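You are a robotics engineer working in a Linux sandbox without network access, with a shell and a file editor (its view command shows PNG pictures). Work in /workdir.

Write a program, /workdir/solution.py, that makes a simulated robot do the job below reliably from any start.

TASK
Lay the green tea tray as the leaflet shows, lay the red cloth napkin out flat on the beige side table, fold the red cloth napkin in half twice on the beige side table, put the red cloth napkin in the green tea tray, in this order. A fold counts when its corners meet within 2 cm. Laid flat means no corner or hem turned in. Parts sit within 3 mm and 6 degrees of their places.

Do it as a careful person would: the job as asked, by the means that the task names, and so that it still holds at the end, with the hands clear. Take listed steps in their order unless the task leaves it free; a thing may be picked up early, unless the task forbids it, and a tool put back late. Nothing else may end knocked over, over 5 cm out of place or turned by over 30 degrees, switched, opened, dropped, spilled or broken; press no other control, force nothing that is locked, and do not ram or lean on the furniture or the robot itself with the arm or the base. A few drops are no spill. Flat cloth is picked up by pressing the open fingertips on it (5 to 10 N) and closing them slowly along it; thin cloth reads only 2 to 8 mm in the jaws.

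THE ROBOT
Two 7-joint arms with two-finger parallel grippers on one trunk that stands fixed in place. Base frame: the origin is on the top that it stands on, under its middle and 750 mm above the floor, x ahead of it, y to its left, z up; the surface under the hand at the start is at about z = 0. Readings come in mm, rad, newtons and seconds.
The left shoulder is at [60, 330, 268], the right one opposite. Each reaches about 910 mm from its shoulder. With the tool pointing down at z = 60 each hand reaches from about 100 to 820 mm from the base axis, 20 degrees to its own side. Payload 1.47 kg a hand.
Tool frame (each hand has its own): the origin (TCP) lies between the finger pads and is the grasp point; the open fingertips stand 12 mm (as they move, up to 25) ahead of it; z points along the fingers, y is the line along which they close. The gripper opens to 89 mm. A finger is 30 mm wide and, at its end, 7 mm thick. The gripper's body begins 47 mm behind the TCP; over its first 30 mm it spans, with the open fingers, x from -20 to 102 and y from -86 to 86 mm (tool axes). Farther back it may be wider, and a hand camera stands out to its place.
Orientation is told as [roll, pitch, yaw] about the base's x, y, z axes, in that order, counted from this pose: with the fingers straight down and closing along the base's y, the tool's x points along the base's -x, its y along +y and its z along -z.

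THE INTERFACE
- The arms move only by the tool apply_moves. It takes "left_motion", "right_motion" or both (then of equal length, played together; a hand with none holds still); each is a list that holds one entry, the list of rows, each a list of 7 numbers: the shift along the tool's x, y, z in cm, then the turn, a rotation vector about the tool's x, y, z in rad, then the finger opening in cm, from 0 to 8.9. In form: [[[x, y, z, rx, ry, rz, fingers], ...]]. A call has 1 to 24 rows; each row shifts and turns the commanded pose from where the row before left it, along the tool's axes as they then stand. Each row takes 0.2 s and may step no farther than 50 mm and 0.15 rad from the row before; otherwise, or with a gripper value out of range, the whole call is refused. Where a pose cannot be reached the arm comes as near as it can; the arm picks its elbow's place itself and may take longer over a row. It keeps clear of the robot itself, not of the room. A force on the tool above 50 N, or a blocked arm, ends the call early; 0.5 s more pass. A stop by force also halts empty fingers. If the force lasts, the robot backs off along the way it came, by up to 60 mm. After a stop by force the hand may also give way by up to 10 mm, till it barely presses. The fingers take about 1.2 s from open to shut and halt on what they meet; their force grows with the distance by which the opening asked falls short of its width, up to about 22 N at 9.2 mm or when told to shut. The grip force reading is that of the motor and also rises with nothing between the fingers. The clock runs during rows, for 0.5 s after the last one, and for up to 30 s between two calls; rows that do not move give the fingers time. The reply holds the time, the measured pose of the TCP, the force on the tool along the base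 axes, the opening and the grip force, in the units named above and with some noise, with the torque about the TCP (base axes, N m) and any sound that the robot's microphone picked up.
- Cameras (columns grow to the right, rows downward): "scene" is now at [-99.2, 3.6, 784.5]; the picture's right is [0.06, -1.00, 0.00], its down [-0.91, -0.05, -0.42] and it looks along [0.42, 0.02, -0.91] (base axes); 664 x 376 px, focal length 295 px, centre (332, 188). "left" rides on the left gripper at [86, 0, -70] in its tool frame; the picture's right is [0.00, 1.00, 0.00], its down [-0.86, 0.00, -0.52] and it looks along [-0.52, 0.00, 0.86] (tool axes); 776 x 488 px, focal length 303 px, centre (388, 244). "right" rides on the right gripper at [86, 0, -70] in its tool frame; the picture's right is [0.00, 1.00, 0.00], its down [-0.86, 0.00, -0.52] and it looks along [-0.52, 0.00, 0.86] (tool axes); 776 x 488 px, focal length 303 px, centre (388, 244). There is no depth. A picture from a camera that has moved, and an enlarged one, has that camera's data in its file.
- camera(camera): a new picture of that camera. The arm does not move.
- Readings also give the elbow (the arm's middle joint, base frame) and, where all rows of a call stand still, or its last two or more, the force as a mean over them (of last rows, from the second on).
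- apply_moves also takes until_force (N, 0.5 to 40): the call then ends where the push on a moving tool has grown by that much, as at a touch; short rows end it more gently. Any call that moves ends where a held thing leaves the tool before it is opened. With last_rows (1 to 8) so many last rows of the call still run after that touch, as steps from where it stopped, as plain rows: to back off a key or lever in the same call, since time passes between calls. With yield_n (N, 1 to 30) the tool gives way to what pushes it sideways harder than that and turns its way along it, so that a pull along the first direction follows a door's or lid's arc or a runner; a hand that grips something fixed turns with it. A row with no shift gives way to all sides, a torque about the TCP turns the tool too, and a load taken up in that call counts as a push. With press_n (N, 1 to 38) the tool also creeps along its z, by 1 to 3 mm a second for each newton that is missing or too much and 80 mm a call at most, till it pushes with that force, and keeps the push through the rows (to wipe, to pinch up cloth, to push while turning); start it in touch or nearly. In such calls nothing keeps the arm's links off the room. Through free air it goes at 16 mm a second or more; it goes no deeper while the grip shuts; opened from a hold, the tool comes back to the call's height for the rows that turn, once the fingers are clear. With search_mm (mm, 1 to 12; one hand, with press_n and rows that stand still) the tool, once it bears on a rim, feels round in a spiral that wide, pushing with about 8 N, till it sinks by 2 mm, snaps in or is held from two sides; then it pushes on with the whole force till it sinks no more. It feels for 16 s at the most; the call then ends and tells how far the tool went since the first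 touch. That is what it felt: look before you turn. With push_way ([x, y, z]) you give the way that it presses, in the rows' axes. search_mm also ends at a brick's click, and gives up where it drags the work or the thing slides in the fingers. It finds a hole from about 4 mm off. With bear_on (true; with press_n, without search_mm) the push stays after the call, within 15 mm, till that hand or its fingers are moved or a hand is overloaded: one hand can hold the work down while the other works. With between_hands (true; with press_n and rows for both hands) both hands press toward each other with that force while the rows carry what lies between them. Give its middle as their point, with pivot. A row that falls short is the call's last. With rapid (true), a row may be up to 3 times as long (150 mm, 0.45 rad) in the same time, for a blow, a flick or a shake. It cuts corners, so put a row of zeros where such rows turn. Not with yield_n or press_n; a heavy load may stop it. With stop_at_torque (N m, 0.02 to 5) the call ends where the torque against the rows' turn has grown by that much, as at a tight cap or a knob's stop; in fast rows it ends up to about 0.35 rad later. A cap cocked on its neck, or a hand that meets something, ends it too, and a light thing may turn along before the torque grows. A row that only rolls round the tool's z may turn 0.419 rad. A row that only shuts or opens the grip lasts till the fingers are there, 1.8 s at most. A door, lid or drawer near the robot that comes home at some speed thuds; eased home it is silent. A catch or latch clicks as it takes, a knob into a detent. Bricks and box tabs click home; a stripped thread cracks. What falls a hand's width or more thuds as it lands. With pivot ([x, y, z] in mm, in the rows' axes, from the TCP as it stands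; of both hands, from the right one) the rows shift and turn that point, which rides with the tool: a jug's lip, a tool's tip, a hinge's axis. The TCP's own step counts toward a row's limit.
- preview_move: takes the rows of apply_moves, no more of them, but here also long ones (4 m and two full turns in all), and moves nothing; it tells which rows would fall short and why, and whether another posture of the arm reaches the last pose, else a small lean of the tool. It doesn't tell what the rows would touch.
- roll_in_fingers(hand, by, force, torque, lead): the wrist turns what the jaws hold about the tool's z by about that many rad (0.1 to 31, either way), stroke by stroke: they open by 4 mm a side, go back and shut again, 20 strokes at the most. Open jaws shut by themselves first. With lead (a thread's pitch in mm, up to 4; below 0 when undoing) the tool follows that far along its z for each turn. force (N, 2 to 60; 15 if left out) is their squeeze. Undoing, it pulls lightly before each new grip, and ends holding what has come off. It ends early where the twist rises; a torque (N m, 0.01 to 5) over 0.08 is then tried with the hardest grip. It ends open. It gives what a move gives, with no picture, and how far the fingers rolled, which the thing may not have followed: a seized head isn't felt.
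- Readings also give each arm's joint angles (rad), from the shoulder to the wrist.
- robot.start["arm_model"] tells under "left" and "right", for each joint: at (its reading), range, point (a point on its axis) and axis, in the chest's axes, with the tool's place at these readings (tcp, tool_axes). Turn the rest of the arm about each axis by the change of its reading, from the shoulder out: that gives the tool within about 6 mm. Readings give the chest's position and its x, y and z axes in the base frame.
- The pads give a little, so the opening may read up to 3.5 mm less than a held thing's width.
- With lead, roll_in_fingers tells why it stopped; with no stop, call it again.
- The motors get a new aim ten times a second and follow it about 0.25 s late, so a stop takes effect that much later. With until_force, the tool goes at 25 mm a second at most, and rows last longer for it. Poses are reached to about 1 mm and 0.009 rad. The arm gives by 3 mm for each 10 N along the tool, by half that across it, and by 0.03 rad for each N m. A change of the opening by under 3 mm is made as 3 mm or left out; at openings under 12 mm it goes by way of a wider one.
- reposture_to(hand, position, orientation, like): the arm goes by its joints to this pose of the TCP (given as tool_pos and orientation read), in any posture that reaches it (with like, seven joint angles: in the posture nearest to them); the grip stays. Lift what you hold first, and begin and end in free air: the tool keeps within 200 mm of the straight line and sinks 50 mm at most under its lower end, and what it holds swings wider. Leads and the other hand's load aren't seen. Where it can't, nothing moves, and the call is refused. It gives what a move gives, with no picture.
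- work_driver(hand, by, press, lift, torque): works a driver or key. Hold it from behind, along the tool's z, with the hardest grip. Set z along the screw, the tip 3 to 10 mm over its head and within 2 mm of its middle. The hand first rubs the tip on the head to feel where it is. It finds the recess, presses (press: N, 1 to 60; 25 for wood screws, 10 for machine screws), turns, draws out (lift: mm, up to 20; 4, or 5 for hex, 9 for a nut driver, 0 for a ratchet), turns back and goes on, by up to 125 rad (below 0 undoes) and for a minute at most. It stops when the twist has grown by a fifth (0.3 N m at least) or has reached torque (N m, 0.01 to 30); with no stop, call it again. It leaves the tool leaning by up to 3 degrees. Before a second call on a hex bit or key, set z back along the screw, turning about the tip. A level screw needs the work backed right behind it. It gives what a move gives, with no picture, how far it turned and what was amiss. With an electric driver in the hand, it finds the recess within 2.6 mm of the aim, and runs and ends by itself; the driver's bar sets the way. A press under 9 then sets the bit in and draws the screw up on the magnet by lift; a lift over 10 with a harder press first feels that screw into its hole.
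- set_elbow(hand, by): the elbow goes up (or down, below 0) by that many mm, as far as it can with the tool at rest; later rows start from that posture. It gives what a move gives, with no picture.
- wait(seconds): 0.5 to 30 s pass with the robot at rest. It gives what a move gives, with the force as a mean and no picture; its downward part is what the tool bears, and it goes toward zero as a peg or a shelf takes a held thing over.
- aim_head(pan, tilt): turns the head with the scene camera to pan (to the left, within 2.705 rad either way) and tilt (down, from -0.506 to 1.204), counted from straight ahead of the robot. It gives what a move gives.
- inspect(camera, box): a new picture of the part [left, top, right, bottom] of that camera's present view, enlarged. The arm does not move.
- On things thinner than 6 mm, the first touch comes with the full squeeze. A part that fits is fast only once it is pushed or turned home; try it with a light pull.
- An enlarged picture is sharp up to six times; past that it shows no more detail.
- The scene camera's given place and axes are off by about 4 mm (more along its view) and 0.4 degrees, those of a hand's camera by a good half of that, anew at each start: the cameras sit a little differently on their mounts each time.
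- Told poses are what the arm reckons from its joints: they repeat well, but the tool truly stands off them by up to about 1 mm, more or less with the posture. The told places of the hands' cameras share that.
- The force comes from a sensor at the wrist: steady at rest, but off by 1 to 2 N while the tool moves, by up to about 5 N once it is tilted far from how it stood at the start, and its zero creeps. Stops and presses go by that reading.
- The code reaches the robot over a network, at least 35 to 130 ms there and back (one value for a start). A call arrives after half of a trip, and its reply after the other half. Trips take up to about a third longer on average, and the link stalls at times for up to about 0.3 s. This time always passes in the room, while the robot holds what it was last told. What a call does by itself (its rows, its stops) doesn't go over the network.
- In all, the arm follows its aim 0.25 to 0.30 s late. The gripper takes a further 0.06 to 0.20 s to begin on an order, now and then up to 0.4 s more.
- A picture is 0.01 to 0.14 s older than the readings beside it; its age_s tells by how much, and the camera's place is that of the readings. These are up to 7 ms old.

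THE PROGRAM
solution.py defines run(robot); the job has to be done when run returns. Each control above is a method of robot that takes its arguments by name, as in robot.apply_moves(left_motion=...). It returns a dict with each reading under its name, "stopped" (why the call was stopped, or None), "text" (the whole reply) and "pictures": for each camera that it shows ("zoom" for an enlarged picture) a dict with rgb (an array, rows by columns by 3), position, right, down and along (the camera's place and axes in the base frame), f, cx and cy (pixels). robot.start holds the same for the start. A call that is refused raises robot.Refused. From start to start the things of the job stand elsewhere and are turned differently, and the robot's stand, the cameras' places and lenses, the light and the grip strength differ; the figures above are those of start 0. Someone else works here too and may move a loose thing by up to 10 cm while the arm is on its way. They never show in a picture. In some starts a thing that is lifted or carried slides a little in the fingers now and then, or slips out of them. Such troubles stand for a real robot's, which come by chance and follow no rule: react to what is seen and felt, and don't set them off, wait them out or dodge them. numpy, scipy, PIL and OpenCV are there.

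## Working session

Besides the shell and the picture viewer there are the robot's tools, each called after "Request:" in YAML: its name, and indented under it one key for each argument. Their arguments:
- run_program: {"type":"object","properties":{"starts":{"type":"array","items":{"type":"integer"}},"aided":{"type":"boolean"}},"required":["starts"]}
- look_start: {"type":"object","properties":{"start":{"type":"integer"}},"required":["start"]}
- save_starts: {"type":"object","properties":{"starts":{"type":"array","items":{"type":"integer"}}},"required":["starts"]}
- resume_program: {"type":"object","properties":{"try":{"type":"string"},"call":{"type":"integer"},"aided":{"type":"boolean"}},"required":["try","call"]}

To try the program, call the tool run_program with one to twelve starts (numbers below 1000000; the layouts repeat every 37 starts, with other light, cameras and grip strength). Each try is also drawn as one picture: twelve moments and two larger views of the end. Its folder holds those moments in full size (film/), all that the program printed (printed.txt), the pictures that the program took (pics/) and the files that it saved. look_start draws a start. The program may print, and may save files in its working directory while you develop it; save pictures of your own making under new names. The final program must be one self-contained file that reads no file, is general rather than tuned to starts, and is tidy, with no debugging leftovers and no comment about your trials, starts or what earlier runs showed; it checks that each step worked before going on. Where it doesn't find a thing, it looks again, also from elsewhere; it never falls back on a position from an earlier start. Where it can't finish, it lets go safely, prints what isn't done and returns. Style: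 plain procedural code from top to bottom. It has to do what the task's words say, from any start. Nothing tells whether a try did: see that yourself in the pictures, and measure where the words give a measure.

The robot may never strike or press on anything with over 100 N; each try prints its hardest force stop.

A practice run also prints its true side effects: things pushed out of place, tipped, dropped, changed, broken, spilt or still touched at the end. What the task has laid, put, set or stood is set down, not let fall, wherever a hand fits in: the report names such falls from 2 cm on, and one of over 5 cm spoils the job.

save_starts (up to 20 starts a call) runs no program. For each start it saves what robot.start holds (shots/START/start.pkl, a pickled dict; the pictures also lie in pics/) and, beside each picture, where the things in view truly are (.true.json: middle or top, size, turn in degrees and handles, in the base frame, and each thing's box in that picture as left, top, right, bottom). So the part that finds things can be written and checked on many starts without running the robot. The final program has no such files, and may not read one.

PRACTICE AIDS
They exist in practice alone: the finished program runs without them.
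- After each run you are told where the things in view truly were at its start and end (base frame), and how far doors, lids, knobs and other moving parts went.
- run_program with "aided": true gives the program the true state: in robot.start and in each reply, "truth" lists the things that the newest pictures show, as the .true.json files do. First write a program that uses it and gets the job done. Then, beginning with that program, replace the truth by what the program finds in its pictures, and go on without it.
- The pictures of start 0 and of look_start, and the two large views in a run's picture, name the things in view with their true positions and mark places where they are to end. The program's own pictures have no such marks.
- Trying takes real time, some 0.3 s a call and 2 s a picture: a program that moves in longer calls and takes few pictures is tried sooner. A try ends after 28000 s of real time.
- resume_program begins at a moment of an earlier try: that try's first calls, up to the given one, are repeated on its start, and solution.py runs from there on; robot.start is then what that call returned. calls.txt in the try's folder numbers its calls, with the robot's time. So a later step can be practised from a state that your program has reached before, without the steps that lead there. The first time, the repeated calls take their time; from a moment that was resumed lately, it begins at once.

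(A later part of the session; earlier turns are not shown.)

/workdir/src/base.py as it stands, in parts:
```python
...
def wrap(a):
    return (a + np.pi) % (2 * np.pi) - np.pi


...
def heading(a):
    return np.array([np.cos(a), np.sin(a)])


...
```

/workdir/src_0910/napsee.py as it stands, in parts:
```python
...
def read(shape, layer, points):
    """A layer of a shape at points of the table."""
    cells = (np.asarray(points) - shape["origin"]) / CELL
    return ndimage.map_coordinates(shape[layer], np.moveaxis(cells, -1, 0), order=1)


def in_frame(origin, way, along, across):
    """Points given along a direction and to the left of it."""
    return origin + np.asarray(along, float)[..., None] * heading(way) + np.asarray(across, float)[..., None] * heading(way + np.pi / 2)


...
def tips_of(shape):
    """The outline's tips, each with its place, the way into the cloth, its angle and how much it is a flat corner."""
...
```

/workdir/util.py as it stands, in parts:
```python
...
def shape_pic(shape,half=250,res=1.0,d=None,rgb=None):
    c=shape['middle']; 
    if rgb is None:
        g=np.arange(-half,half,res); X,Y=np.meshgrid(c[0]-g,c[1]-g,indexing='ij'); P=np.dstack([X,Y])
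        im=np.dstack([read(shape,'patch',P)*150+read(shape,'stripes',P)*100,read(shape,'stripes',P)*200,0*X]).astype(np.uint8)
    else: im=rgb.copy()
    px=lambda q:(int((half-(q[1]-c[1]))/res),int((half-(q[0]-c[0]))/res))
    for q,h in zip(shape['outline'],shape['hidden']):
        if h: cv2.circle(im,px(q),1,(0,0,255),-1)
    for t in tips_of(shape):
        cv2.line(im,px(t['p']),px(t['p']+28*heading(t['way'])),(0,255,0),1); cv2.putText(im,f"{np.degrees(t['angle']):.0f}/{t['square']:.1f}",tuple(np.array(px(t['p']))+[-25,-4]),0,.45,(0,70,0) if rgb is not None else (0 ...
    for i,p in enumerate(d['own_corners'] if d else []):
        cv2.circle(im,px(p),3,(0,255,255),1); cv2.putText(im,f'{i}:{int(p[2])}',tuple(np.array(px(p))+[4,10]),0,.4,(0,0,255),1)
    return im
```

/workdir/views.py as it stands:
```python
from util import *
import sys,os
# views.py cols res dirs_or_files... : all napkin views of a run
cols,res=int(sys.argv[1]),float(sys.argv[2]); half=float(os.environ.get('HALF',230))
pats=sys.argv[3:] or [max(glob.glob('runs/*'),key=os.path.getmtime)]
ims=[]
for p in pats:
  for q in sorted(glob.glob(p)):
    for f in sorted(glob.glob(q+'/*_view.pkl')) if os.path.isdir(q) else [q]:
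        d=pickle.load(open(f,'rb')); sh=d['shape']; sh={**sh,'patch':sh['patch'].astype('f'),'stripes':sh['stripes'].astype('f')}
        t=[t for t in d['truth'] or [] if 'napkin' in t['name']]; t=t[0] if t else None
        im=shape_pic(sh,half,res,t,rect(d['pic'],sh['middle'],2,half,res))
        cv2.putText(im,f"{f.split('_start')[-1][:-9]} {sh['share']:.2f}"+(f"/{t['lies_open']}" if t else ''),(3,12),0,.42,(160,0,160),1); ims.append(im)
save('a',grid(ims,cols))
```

View /workdir/v/b.png

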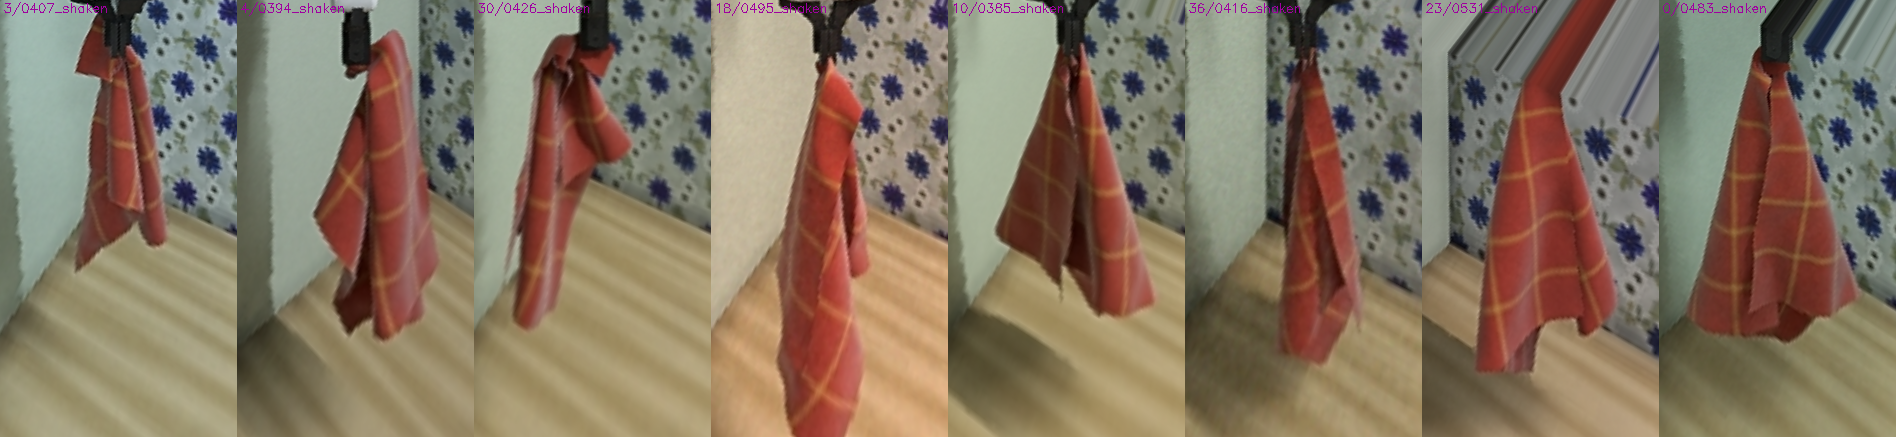

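View /workdir/v/a.png

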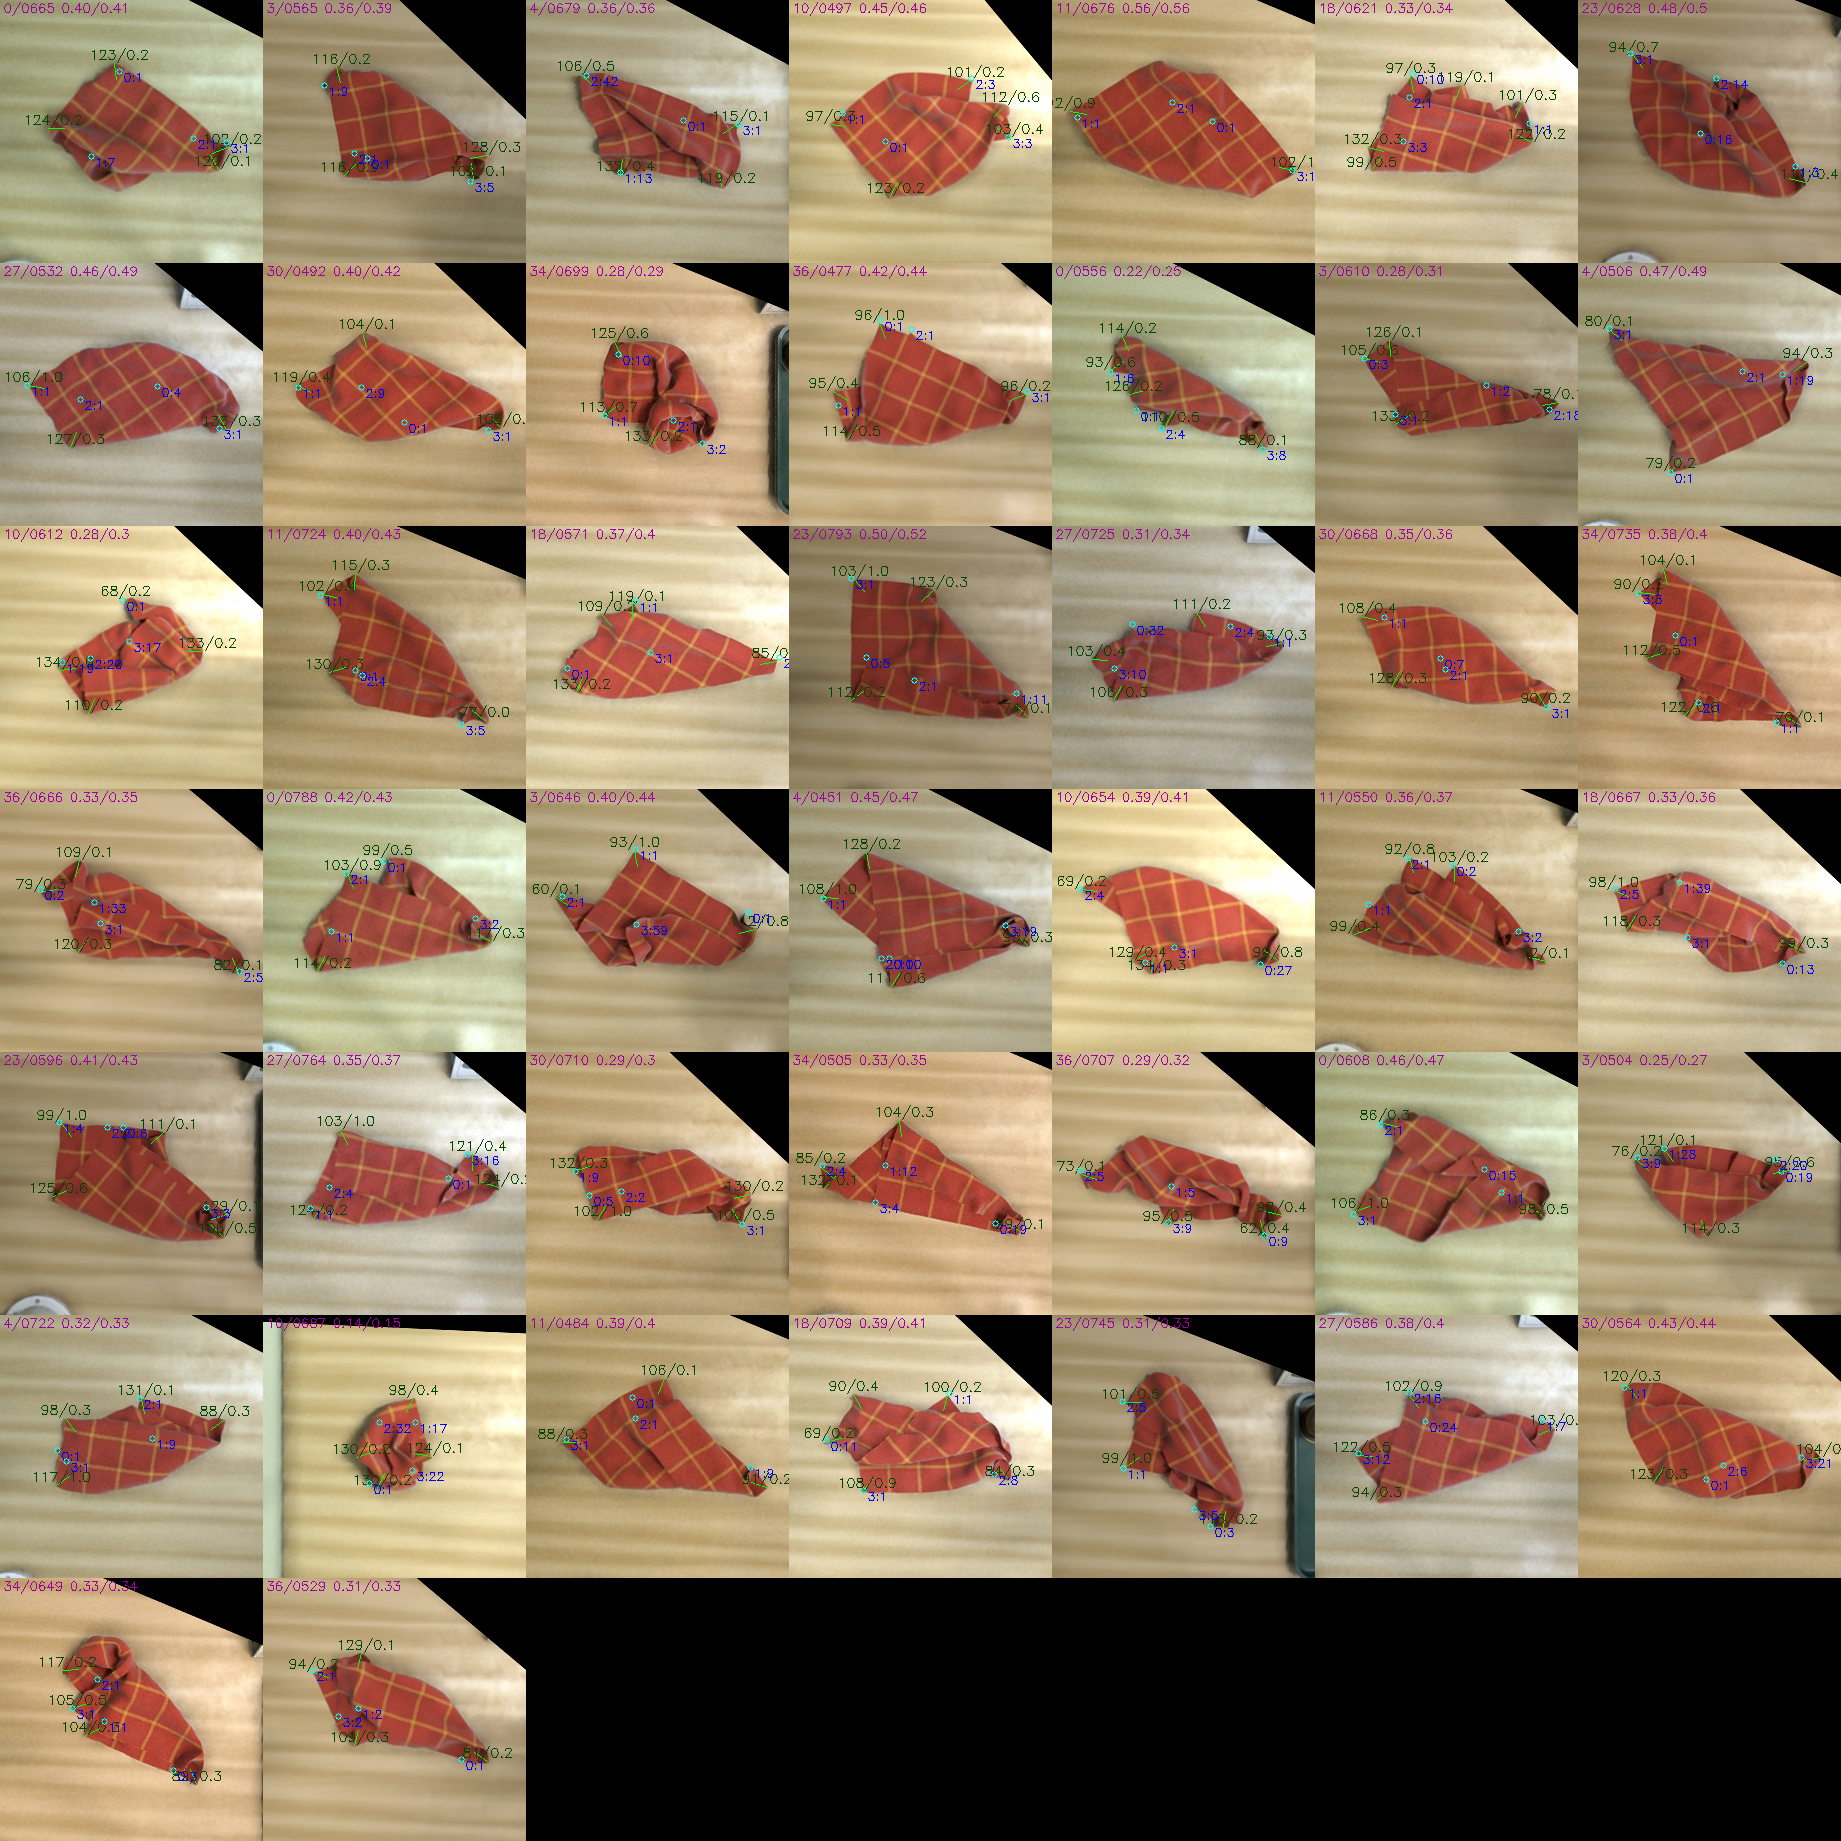

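```bash
cd /workdir
cat >> src/napsee.py <<'E'


def rim_of(shape):
    """The outline in steps of 3 mm: points, the ways into the cloth, and how far it strays from a straight line there."""
    closed = ndimage.gaussian_filter1d(shape["outline"], 2.0, axis=0, mode="wrap")
    run = np.r_[0, np.cumsum(np.linalg.norm(np.diff(closed, axis=0), axis=1))]
    points = np.column_stack([np.interp(np.arange(0, run[-1], 3.0), run, c) for c in closed.T])
    near = np.stack([np.roll(points, -k, 0) for k in range(-7, 8)], 1)
    ways = np.arctan2(*(near[:, -3:].mean(1) - near[:, :3].mean(1)).T[::-1]) + np.pi / 2
    if read(shape, "patch", points + 6 * heading(ways).T).mean() < 0.5:
        points, near, ways = points[::-1], near[::-1], ways[::-1] + np.pi
    return points, ways, np.ptp((near * heading(ways).T[:, None]).sum(-1), axis=1)


def hems_of(shape):
    """The stretches of the outline that are hems, known by the stripe that runs beside them; each as points and ways in."""
    points, ways, stray = rim_of(shape)
    depths, along = np.arange(6.0, 55.0, 1.5), np.arange(-22.0, 23.0, 4.0)
    found = np.zeros(len(points), bool)
    for i in np.flatnonzero(stray < 5.0):
        lines = np.max([read(shape, "stripes", in_frame(points[i], ways[i], depths[:, None] + t * along, along)).mean(1) for t in (-0.15, 0, 0.15)], 0)
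        found[i] = lines[depths > 39].max() > 0.5 and lines[depths < 33].max() < 0.45
    first = np.argmax(stray)
    points, ways, found = (np.roll(v, -first, 0) for v in (points, ways, found))
    hems = []
    for i in np.flatnonzero(found):
        if hems and i - hems[-1][-1] < 22 and abs(wrap(ways[i] - ways[hems[-1][-1]])) < 0.5:
            hems[-1].append(i)
        else:
            hems.append([i])
    return [{"points": points[h], "ways": ways[h]} for h in hems if len(h) > 2]
E
python3 - <<'E'
p='/workdir/util.py'; s=open(p).read()
s=s.replace("""    for t in tips_of(shape):
        cv2.line""","""    for h in hems_of(shape):
        for q in h['points']: cv2.circle(im,px(q),1,(0,0,255),-1)
        cv2.putText(im,f"{np.linalg.norm(h['points'][0]-h['points'][-1]):.0f}",px(h['points'].mean(0)-16*heading(h['ways'][0])+[-5,12]),0,.45,(0,0,0),1)
    for t in [t for t in tips_of(shape) if t['square']>0.55]:
        cv2.line""").replace("""f"{np.degrees(t['angle']):.0f}/{t['square']:.1f}",tuple(np.array(px(t['p']))+[-25,-4])""","""f"{t['square']:.1f}",tuple(np.array(px(t['p']))+[-15,-4])""")
open(p,'w').write(s)
E
time HALF=225 python3 views.py 8 1.9 $(for n in 1 6 7; do ls runs/067_start$n/*_view.pkl | sed -n 2,7p; done) $(for n in 8 9 12 14; do ls runs/067_start$n/*_view.pkl | sed -n 2,9p; done | head -30)
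```

```text
real	0m4.905s
user	0m3.637s
sys	0m0.616s
```

View /workdir/v/a.png

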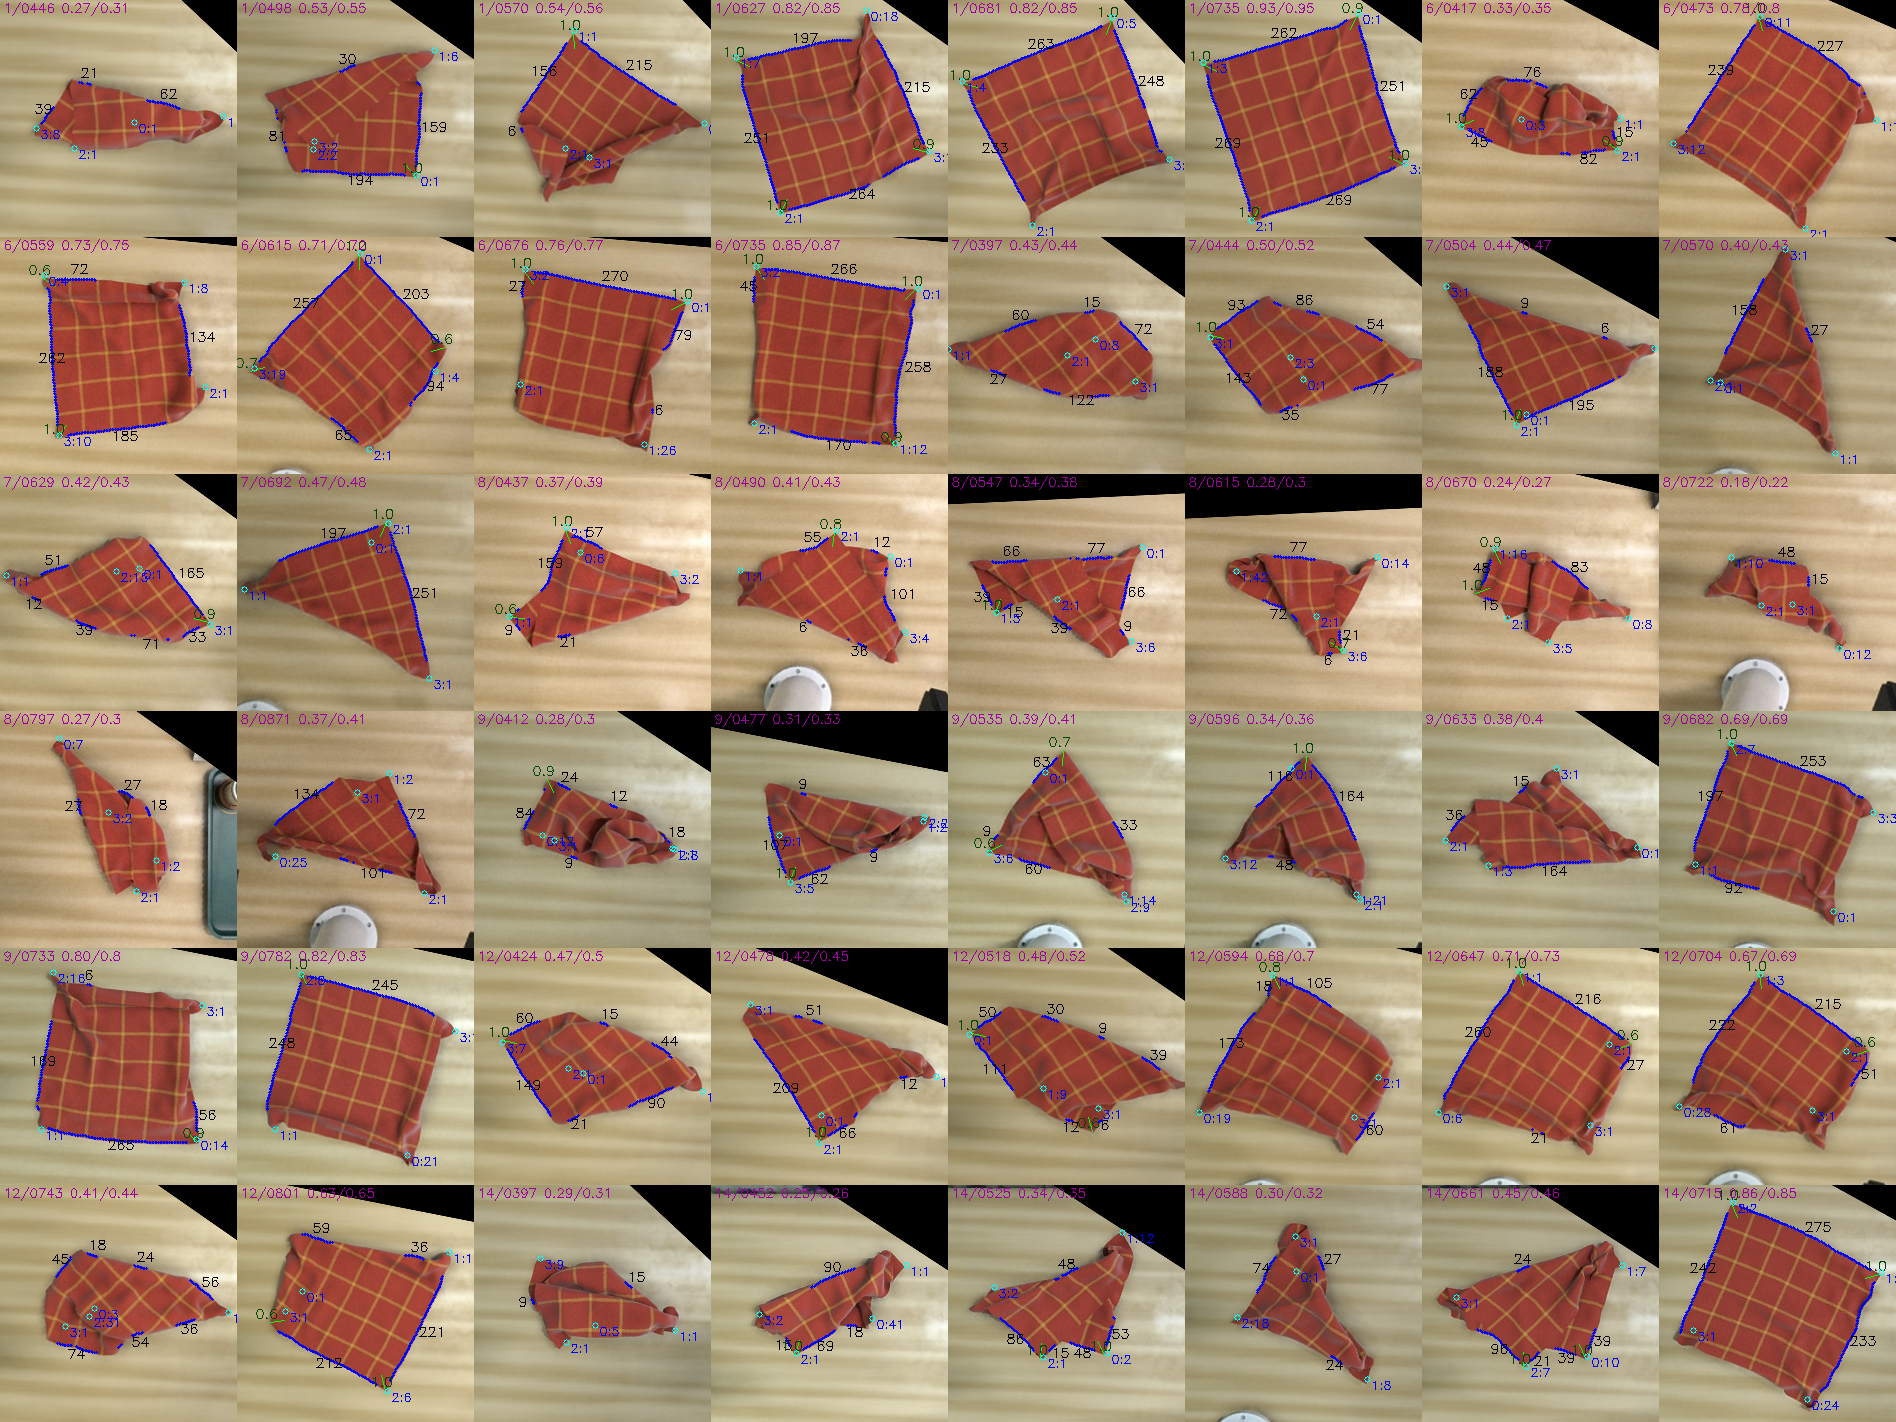

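```bash
cd /workdir; ls; wc -l src/*.py *.py | tail -50; cat build.sh; cat whole.py
```

```text
__pycache__
build.sh
exp.py
kin.py
kin2.py
last.sh
leaf.py
lib.py
lib_old.py
mock.py
mont.py
own.py
pics
runs
sheet.py
shots
show.py
side.sh
solution.py
src
src_0810
src_0910
stack.py
start0
strip.sh
t1.py
t10.py
t11.py
t12.py
t13.py
t14.py
t15.py
t16.py
t17.py
t18.py
t19.py
t2.py
t20.py
t21.py
t3.py
t4.py
t5.py
t6.py
t7.py
t8.py
t9.py
tl.py
util.py
v
views.py
whole.py
   188 src/arm.py
   230 src/base.py
   378 src/cloth.py
    81 src/dev.py
   176 src/fold.py
   113 src/napsee.py
   222 src/see.py
   329 src/tray.py
    83 exp.py
    16 kin.py
    27 kin2.py
    16 leaf.py
    40 lib.py
   367 lib_old.py
    68 mock.py
    19 mont.py
    16 own.py
    13 sheet.py
    17 show.py
  1809 solution.py
     3 stack.py
    25 t1.py
    11 t10.py
    17 t11.py
    16 t12.py
    15 t13.py
     8 t14.py
    12 t15.py
    11 t16.py
    12 t17.py
    23 t18.py
     9 t19.py
    33 t2.py
    21 t20.py
    10 t21.py
    19 t3.py
    13 t4.py
     8 t5.py
    10 t6.py
    12 t7.py
    27 t8.py
    23 t9.py
     9 tl.py
    43 util.py
    14 views.py
    13 whole.py
  4625 total
#!/bin/bash
cd /workdir; cat src/base.py src/see.py src/napsee.py src/arm.py src/tray.py src/cloth.py $(ls src/fold.py 2>/dev/null) src/dev.py lib.py ${1:-exp.py} > solution.py; python3 -m py_compile solution.py
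LIMIT = 50


def run(robot):
    begin(robot)
    try:
        lay_tray()
        note("TRAY DONE", round((time.time() - T0) / 60, 1))
        print("napkin", do_napkin())
    except Exception as e:
        import traceback
        print("FAILED", traceback.format_exc() if not isinstance(e, RuntimeError) else e)
    note("END", round((time.time() - T0) / 60, 1))
```

```bash
cd /workdir; cat src/cloth.py
```

```text
# ---------------------------------------------------------------- handling cloth

def slack(hand, xy, z=30.0):
    """How far points are inside the space where a hand that points down may work at any yaw."""
    x, y = np.moveaxis(np.asarray(xy, float), -1, 0)
    (far, left), (row_x, row_y) = now["table"][1], now["row"][:2]
    own, other = (np.hypot(x - 60, y - 330 * s) for s in ((1, -1) if hand == "left" else (-1, 1)))
    leaflet = np.hypot(np.maximum(row_x + 90 - x, 0), np.maximum(y - row_y - 280, 0))
    beaker = np.hypot(x - row_x, y - row_y - RING_PITCH)
    nearest = 219 + (0.2 * max(640 - left, 0) if hand == "left" else 0)
    return np.min([reach_at(z) - 12 - own, own - nearest + 0.12 * z, other - 187 + 0.06 * z, far - 120 - x, left - 115 - y, leaflet - 110, beaker - 145, y - row_y - 180, x - 165], 0)


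def both_fit(left, right):
    """Whether the hands can work at these points, each clear of the other and of its arm."""
    def off_arm(p, hand, q):
        return np.linalg.norm(np.linspace(SHOULDER[hand], q, 30) - p, axis=1).min()

    return min(slack("left", left), slack("right", right), np.linalg.norm(left - right) - 225, off_arm(left, "right", right) - 170, off_arm(right, "left", left) - 170) > 0


def work_spot():
    return np.array([390.0, np.clip(now["row"][1] + 470, 40.0, 190.0)])


def find_lane(sides, half, path, wish, swing, size, goal, weights=(0.03, 0.03)):
    """Where to lay hanging cloth of a size down: the end of the way, its direction, and the path shortened to fit."""
    ends = mesh((180, now["row"][1] + 180), now["table"][1] - 110, 10.0, 0.0)[..., :2].reshape(-1, 2)
    best = (-np.inf,)
    for way in wish + np.linspace(-swing, swing, 2 * int(swing / 0.15) + 1):
        rims = [in_frame(ends, way, -back, side * size[1] / 2) for back in (0, size[0]) for side in (-1, 1)]
        lies = np.min([np.maximum(slack("left", p), slack("right", p)) for p in rims], 0)
        merit = 0.25 * np.minimum(lies, 25) - abs(in_frame(ends, way, -size[0] / 2, 0.0) - goal) @ weights - 5 * abs(way - wish) / max(swing, 0.7)
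        for scale in (1.0, 0.94, 0.88, 0.82, 0.76):
            free = np.min([slack(h, in_frame(ends, way, -back * scale, side * half), z + TIP) for h, side in sides.items() for back, z in path], 0)
            total = merit + 2 * np.minimum(free, 2) + 110 * scale
            if total.max() > best[0]:
                best = total.max(), ends[total.argmax()], way, [(back * scale, z) for back, z in path], free[total.argmax()], lies[total.argmax()]
    note("lane", best[1], best[2], best[3][0], "free", best[4], "lies", best[5])
    return best[1:4]


def fingertips(hand):
    return position(hand) + TIP * attitude(hand)[:, 2]


def held_at(tips, lean):
    return {"p": tips - TIP * tool(0.0, lean)[:, 2], "lean": lean}


def unwrapped(hand, p, yaw):
    return azimuth(hand, p) - twist(hand, p, yaw)


def either_way(hand, p, yaw, turn, later):
    """Of a yaw at p and its opposite, the one that leaves the wrist most room for a turn and the points that follow."""
    def spare(y):
        first = twist(hand, p, y)
        return min(3 * (np.pi - abs(first - np.pi)) - 0.7, 0.9, *(np.pi - abs(azimuth(hand, q) - y - turn - np.pi) for q in later))

    return max((unwrapped(hand, p, yaw + k * np.pi) for k in (0, 1)), key=lambda y: spare(y) - 0.02 * wrist_travel(hand, p, y))


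def bear(holds, frames, step=25.0):
    """Carry cloth through frames (middle, direction, half the hands' distance, height of the fingertips).

    holds gives each hand's side of the direction, its yaw against it and its lean along it. Returns whether all still hold.
    """
    paths = {hand: [] for hand in holds}
    for middle, way, half, z in frames:
        for hand, (side, yaw, lean) in holds.items():
            tips = at(in_frame(middle, way, 0.0, side * half), z)
            yaw = np.clip(way + yaw, azimuth(hand, tips) - 2 * np.pi + 0.4, azimuth(hand, tips) - 0.4)
            paths[hand].append({**held_at(tips, lean_to(way, lean)), "yaw": yaw})
    return glide(paths, step) and all(width(h) > 1.2 for h in holds)


def lane_ends(lane, aside):
    return [in_frame(lane[0], lane[1], -back, aside) for back in (0, lane[2][0][0])]


def held_line(sides, lane):
    """The middle between the hands' fingertips, the way that they face (within half a turn of a lane's) and half their distance."""
    left, right = fingertips("left")[:2], fingertips("right")[:2]
    way = np.arctan2(*(left - right)[::-1]) - sides["left"] * np.pi / 2
    return (left + right) / 2, lane[1] + wrap(way - lane[1]), np.linalg.norm(left - right) / 2


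def lifting(middle, way, half, lane, new_half):
    """Frames that lift cloth from where it is held to the start of a lane."""
    end, new_way, path = lane
    first, last = np.r_[middle, way, half, min(path[0][1], 150)], np.r_[end - path[0][0] * heading(new_way), new_way, new_half, path[0][1]]
    steps = np.linspace(first, last, 2 + int(abs(new_way - way) / 0.5))
    return [(s[:2], *s[2:]) for s in steps]


def landing(lane, half):
    end, way, path = lane
    return [(end - back * heading(way), way, half, z) for back, z in path[1:]]


def apart(hand, by):
    """Where a hand is after it has gone away from the other one by some distance."""
    return position(hand) + by * unit(at(position(hand) - position("left" if hand == "right" else "right"), 0.0))


def pinch(spots, gap, top=4.0, inward=0.0):
    """Press the open fingertips on the cloth, close them along it and lift a little. Returns the widths that they hold."""
    move({h: [{"p": at(xy, position(h)[2]), "grip": gap}, {"p": at(xy, top + tips_ahead(gap) + 12), "step": 25}] for h, xy in spots.items()})
    press_down(spots, PRESS)
    move({h: [{"p": apart(h, -inward), "grip": 14.0, "rows": int(gap / 6)}] for h in spots}, press_n=PRESS)
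    weak = list(spots)
    for _ in range(3):
        move({h: [{"grip": 6.0}] for h in weak}, press_n=PRESS)
        move({h: [{"grip": 0.0}] for h in weak})
        weak = [h for h in weak if now["reply"][h + "_grip_force"] < 15]
        if not weak:
            break
    move({h: [{"p": position(h) + [0, 0, 8], "step": 8}] for h in spots})
    note("pinch", {h: (width(h), now["reply"][h + "_grip_force"], gap) for h in spots})
    return np.array([width(h) for h in spots])


def grasp(spots):
    """Pinch up tips of the napkin, again and wider where the fingers come up empty. Returns whether all hands hold it."""
    for gap in (46.0, 54.0):
        pinch(spots, gap, 22.0)
        spots = {h: xy for h, xy in spots.items() if width(h) < 1.4}
        if not spots:
            return True
    return False


def stretch(most):
    """Draw the hands apart until the cloth between them is taut; returns how far apart they then are."""
    left, right = position("left"), position("right")
    more = unit(left - right) * (most - np.linalg.norm(left - right)) / 2
    move({"left": [{"p": left + more}], "right": [{"p": right - more}]}, 5.0, until_force=2.5)
    return np.linalg.norm(position("left") - position("right"))


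def leave(hands, way, gap=22.0, ahead=25.0):
    """Open the fingers and go off the cloth, ahead and up."""
    move({h: [{"grip": gap, "rows": 2}] for h in hands})
    move({h: [{"p": position(h) + at(ahead * heading(way), 25), "step": 12}, {"p": position(h) + at(ahead * heading(way), 95)}] for h in hands})


def press_down(hands, press):
    """Bring the fingertips down on the cloth and press."""
    for hand in hands:
        go(hand, p=at(position(hand), tips_ahead(width(hand)) - 6), step=3, options={"until_force": 3.0})
    move({h: [{"rows": 3}] for h in hands}, press_n=press)


def unpinch(hands, gap, outward=0.0, lift=90.0):
    """Open the fingers along the table, which spreads the pinched ridge out again, and lift them."""
    press_down(hands, 5.0)
    move({h: [{"p": apart(h, outward), "grip": gap, "rows": int(gap / 6)}, {"rows": 2}] for h in hands}, press_n=5.0)
    move({h: [{"p": position(h) + [0, 0, 20], "step": 10}, {"p": position(h) + [0, 0, lift]}] for h in hands})


def give_up_hold(hands):
    """Lower what the hands still hold to the table and let it go."""
    note("GIVE UP", [width(h) for h in hands])
    now["folds"] = []
    glide({h: [{"p": at(position(h), min(position(h)[2], 60.0))}] for h in hands}, 25.0)
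    leave(hands, 0.0, 40.0, 0.0)


def hover(hand, xy, yaw, gap):
    """Go above a point of the napkin and look at it from there."""
    rise(hand, 110.0)
    travel(hand, at(xy, 120.0), yaw, then=[{"p": at(xy, 27.0)}], grip=gap)
    grid = mesh(xy - 130, xy + 130, CELL, 2.0)
    return shape_of(grid, *cloth_layers(keep(tag("hover_" + hand[0]), picture(hand)), grid))


def make_way(xy):
    """Before both hands go to their points: take the right one out of the left one's way to xy."""
    if np.linalg.norm(np.linspace(position("left")[:2], xy, 20) - position("right")[:2], axis=1).min() < 260:
        park("right")


def draw_in(xy):
    """Press on the napkin where it lies too close to a shoulder or a wall, and slide it toward the open."""
    hand = min(HANDS, key=lambda h: reach(h, xy))
    shift = work_spot() + [0, 110] - xy
    way = np.arctan2(*shift[::-1]) if reach(hand, xy) > 260 else azimuth(hand, xy)
    lean = lean_to(way, 0.4)
    take_turn(hand)
    rise(hand, HOVER)
    travel(hand, at(xy + 90 * heading(way), 130.0), way + np.pi, grip=14.0)
    glide({hand: [held_at(at(xy, z), lean) for z in (90.0, 45.0)]})
    down = {"push_way": (attitude(hand).T @ [0, 0, -1]).tolist()}
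    go(hand, p=position(hand) - [0, 0, 45], step=4, options={"until_force": 2.5})
    go(hand, p=position(hand) + at(120 * unit(heading(way) + unit(shift)), 0.0), step=12, options={"press_n": 4.0, **down})
    go(hand, p=position(hand) + [0, 0, 90])
    now["napkin"] = now["napkin"] + 110 * unit(heading(way) + unit(shift))


def shake(hand, swing):
    """Shake hanging cloth loose."""
    row = attitude(hand).T @ at(swing, -7.0)
    call("apply_moves", **{hand + "_motion": [[[*(k * row).tolist(), 0.0, 0.0, 0.0, 0.0] for k in (1, -1) * 4 + (0,) * 4]]}, rapid=True)


def view_napkin():
    """The napkin's shape from above, in as many views as it takes to see all of it."""
    (_, right), (far, left) = now["table"]
    grid = mesh((-20, max(right, now["row"][1] - 160)), (far - 12, left - 12), CELL, 2.0)
    searches = [(250, left - 220), work_spot(), (500, left - 220), (330, now["row"][1] + 100)]
    layers, aim, looks = np.zeros((3,) + grid.shape[:2]), now["napkin"], 0
    while True:
        hand = "left" if aim[1] > now["row"][1] + 200 else "right"
        spot = np.array([max(aim[0], 340.0), min(aim[1], left - 170)]) - SHOULDER[hand]
        spot = at(SHOULDER[hand] + unit(spot) * min(np.linalg.norm(spot), 540.0), 410.0)
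        take_turn(hand)
        rise(hand, HOVER)
        travel(hand, spot, azimuth(hand, spot) + np.pi, lean=lean_to(azimuth(hand, spot), -0.2), grip=OPEN)
        pic = picture(hand)
        seen = np.array(cloth_layers(pic, grid))
        layers = np.where(seen[2] > 0, seen, layers)
        shape = shape_of(grid, layers[0], layers[1], layers[2] > 0)
        if shape is None and not searches:
            raise RuntimeError("the napkin was not found")
        looks += shape is not None
        if shape is not None and (shape["hidden"].mean() < 0.01 or looks == 3):
            now["napkin"] = shape["middle"]
            saw(pic, shape)
            return shape
        aim = searches.pop(0) if shape is None else shape["middle"] + 90 * unit(shape["outline"][shape["hidden"]].mean(0) - shape["middle"])


# ---------------------------------------------------------------- laying the napkin flat

def worth(tip):
    """How likely a tip is one of the napkin's corners."""
    return max(tip["square"], 0.55 if tip["angle"] < 1.92 else 0.25)


def pinch_point(tip):
    return tip["p"] + np.clip(24 / np.tan(tip["angle"] / 2 - 0.07), 27, 45) * heading(tip["way"])


def hem_point(tip, side):
    """Where a flat corner is pinched so that the ridge stands square to the hem that is to be held."""
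    return in_frame(tip["p"], tip["way"] - side * np.pi / 4, 13.0, side * 38.0)


def same_tip(shape, tip):
    """A tip as a closer view shows it, or None if the napkin no longer lies so."""
    if shape is None:
        return None
    near = [t for t in tips_of(shape) if np.linalg.norm(t["p"] - tip["p"]) < 18 and abs(wrap(t["way"] - tip["way"])) < 0.5]
    return near[0] if near else (tip if read(shape, "patch", [pinch_point(tip)])[0] > 0.5 and np.linalg.norm(shape["outline"] - tip["p"], axis=1).min() < 15 else None)


def facing(shape, left, right):
    """For two points of the rim: the way from the napkin's body to the line through them, and each hand's side of that way."""
    line = np.arctan2(*(left - right)[::-1])
    side = 1 if (left - shape["middle"]) @ heading(line - np.pi / 2) > 0 else -1
    return line - side * np.pi / 2, {"left": side, "right": -side}


def hang_by(tip):
    """Lift the napkin by one tip until it hangs free, and draw it out along the table."""
    p = pinch_point(tip)
    hand = "left" if slack("left", p) > min(slack("right", p), 0) else "right"
    lane = find_lane({hand: 0}, 0.0, HANG, -np.pi / 2 if hand == "left" else np.pi / 2, 1.5, (420, 120), work_spot())
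    end, way, path = lane
    turn = wrap(way + np.pi - tip["way"])
    yaw = either_way(hand, p, tip["way"], turn, [end - path[0][0] * heading(way), end])
    take_turn(hand)
    tip = same_tip(hover(hand, p, yaw, 46.0), tip)
    if tip is None:
        return
    p, holds, now["folds"] = pinch_point(tip), {hand: (0, yaw + turn - way, 0.0)}, []
    if not (grasp({hand: p}) and bear(holds, lifting(p, way - turn, 0.0, lane, 0.0), 35.0) and not film("hung") and bear(holds, landing(lane, 0.0))):
        return give_up_hold([hand])
    leave([hand], way, 40.0, 0.0)
    now["napkin"] = end - 190 * heading(way)


def spread_by_tips(shape, tips):
    """Lift the napkin by two tips, draw it taut between them and lay it down with its body trailing."""
    spots, holds = {h: pinch_point(tips[h]) for h in HANDS}, {}
    way, sides = facing(shape, *spots.values())
    lane = find_lane(sides, 142.0, SPREAD, (1 - sides["left"]) * np.pi / 2, 0.6, (SIDE, SIDE), work_spot())
    make_way(spots["left"])
    for hand, side in sides.items():
        turn = wrap(way + np.pi + side * np.pi / 4 - tips[hand]["way"]) + wrap(lane[1] - way)
        yaw = either_way(hand, spots[hand], tips[hand]["way"], turn, lane_ends(lane, side * 142.0))
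        tip = same_tip(hover(hand, spots[hand], yaw, 46.0), tips[hand])
        if tip is None:
            return
        spots[hand], holds[hand] = pinch_point(tip), (side, yaw + turn - lane[1], 0.0)
    now["folds"] = []
    half = np.linalg.norm(spots["left"] - spots["right"]) / 2
    if not (grasp(spots) and bear(holds, lifting(*held_line(sides, lane), lane, np.clip(half - 8, 112, 130)), 35.0)):
        return give_up_hold(HANDS)
    half = stretch(330.0) / 2 - 4
    film("taut")
    if half > 157:
        lane = find_lane(sides, 200.0, DIAGONAL, lane[1], 0.45, (230, 300), work_spot())
        bear(holds, [(lane[0] - lane[2][0][0] * heading(lane[1]), lane[1], half, lane[2][0][1])])
        half = stretch(420.0) / 2 - 4
    note("taut", 2 * half + 8)
    if not bear(holds, landing(lane, half)):
        return give_up_hold(HANDS)
    leave(HANDS, lane[1], 30.0, 10.0)
    now["napkin"] = lane[0] - 135 * heading(lane[1])


def spread_by_hem(shape, tips):
    """Lift the napkin by a hem that lies straight, and lay it down again with its body trailing."""
    way, sides = facing(shape, *(tips[h]["p"] for h in HANDS))
    lane = find_lane(sides, 112.0, SPREAD, (1 - sides["left"]) * np.pi / 2, 0.6, (SIDE, SIDE), work_spot())
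    spots, holds = {h: hem_point(tips[h], sides[h]) for h in HANDS}, {}
    make_way(spots["left"])
    for hand, side in sides.items():
        ridge = tips[hand]["way"] - side * np.pi / 4
        turn = wrap(way + np.pi - ridge) + wrap(lane[1] - way)
        yaw = either_way(hand, spots[hand], ridge, turn, lane_ends(lane, side * 112.0))
        tip = same_tip(hover(hand, spots[hand], yaw, 44.0), tips[hand])
        if tip is None:
            return
        spots[hand], holds[hand] = hem_point(tip, side), (side, yaw + turn - lane[1], 0.0)
    if pinch(spots, 44.0, 8.0, 17.0).min() < 1.4:
        return unpinch(HANDS, 44.0, 20.0)
    now["folds"] = []
    middle, way, half = held_line(sides, lane)
    if not bear(holds, lifting(middle, way, half, lane, half), 35.0):
        return give_up_hold(HANDS)
    half = stretch(260.0) / 2 - 3
    note("taut", 2 * half + 6)
    film("taut")
    if not bear(holds, landing(lane, half)):
        return give_up_hold(HANDS)
    unpinch(HANDS, 44.0, 24.0)
    now["napkin"] = lane[0] - 140 * heading(lane[1])


def rate_pair(shape, left, right):
    """How promising it is to spread the napkin by two tips, and the way to do it."""
    distance, across = np.linalg.norm(left["p"] - right["p"]), unit(left["p"] - right["p"])[1]
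    if across < -0.2 or distance < 225:
        return 0.0, None
    way, sides = facing(shape, left["p"], right["p"])
    askew = max(abs(wrap(way + np.pi + s * np.pi / 4 - t["way"])) for t, s in zip((left, right), sides.values()))
    if 280 < distance < 330 and askew < 0.35 and min(left["square"], right["square"]) > 0.55:
        if both_fit(hem_point(left, sides["left"]), hem_point(right, sides["right"])):
            return 3.0 + left["square"] + right["square"] + 0.2 * across, spread_by_hem
    if not both_fit(pinch_point(left), pinch_point(right)) or (distance > 375 and shape["share"] > 0.65):
        return 0.0, None
    return worth(left) + worth(right) + (0.7 if 265 < distance < 335 else 0.2 if distance > 375 else 0.0) + 0.1 * across, spread_by_tips


def unfold(shape):
    """One step toward a flat napkin: spread it by the two likeliest corners, or else hang it by one."""
    tips = [t for t in tips_of(shape) if all(np.cos(t["way"] - fold) > 0 for fold in now["folds"])]
    choices = [(*rate_pair(shape, a, b), {"left": a, "right": b}) for a in tips for b in tips]
    value, spread, pair = max(choices, key=lambda c: c[0], default=(0.0, None, None))
    if value > 1.25:
        note(spread.__name__.upper(), value, [t["p"] for t in pair.values()])
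        return spread(shape, pair)
    inner = [{"p": p, "way": np.arctan2(*(shape["middle"] - p)[::-1]), "angle": np.pi, "square": 0.0} for p in shape["outline"][::12]]
    reachable = [t for t in tips + inner if max(slack(h, pinch_point(t)) for h in HANDS) > 0]
    if not reachable:
        raise RuntimeError("the napkin lies out of reach")
    tip = max(reachable, key=lambda t: worth(t) - 0.2 * t["angle"] + np.linalg.norm(t["p"] - shape["middle"]) / 400)
    note("HANG", tip["p"], worth(tip))
    hang_by(tip)


def lies_flat(shape):
    corners = [t for t in tips_of(shape) if t["square"] > 0.75 and t["angle"] < 1.95]
    return len(corners) == 4 and shape["share"] > 0.935
```

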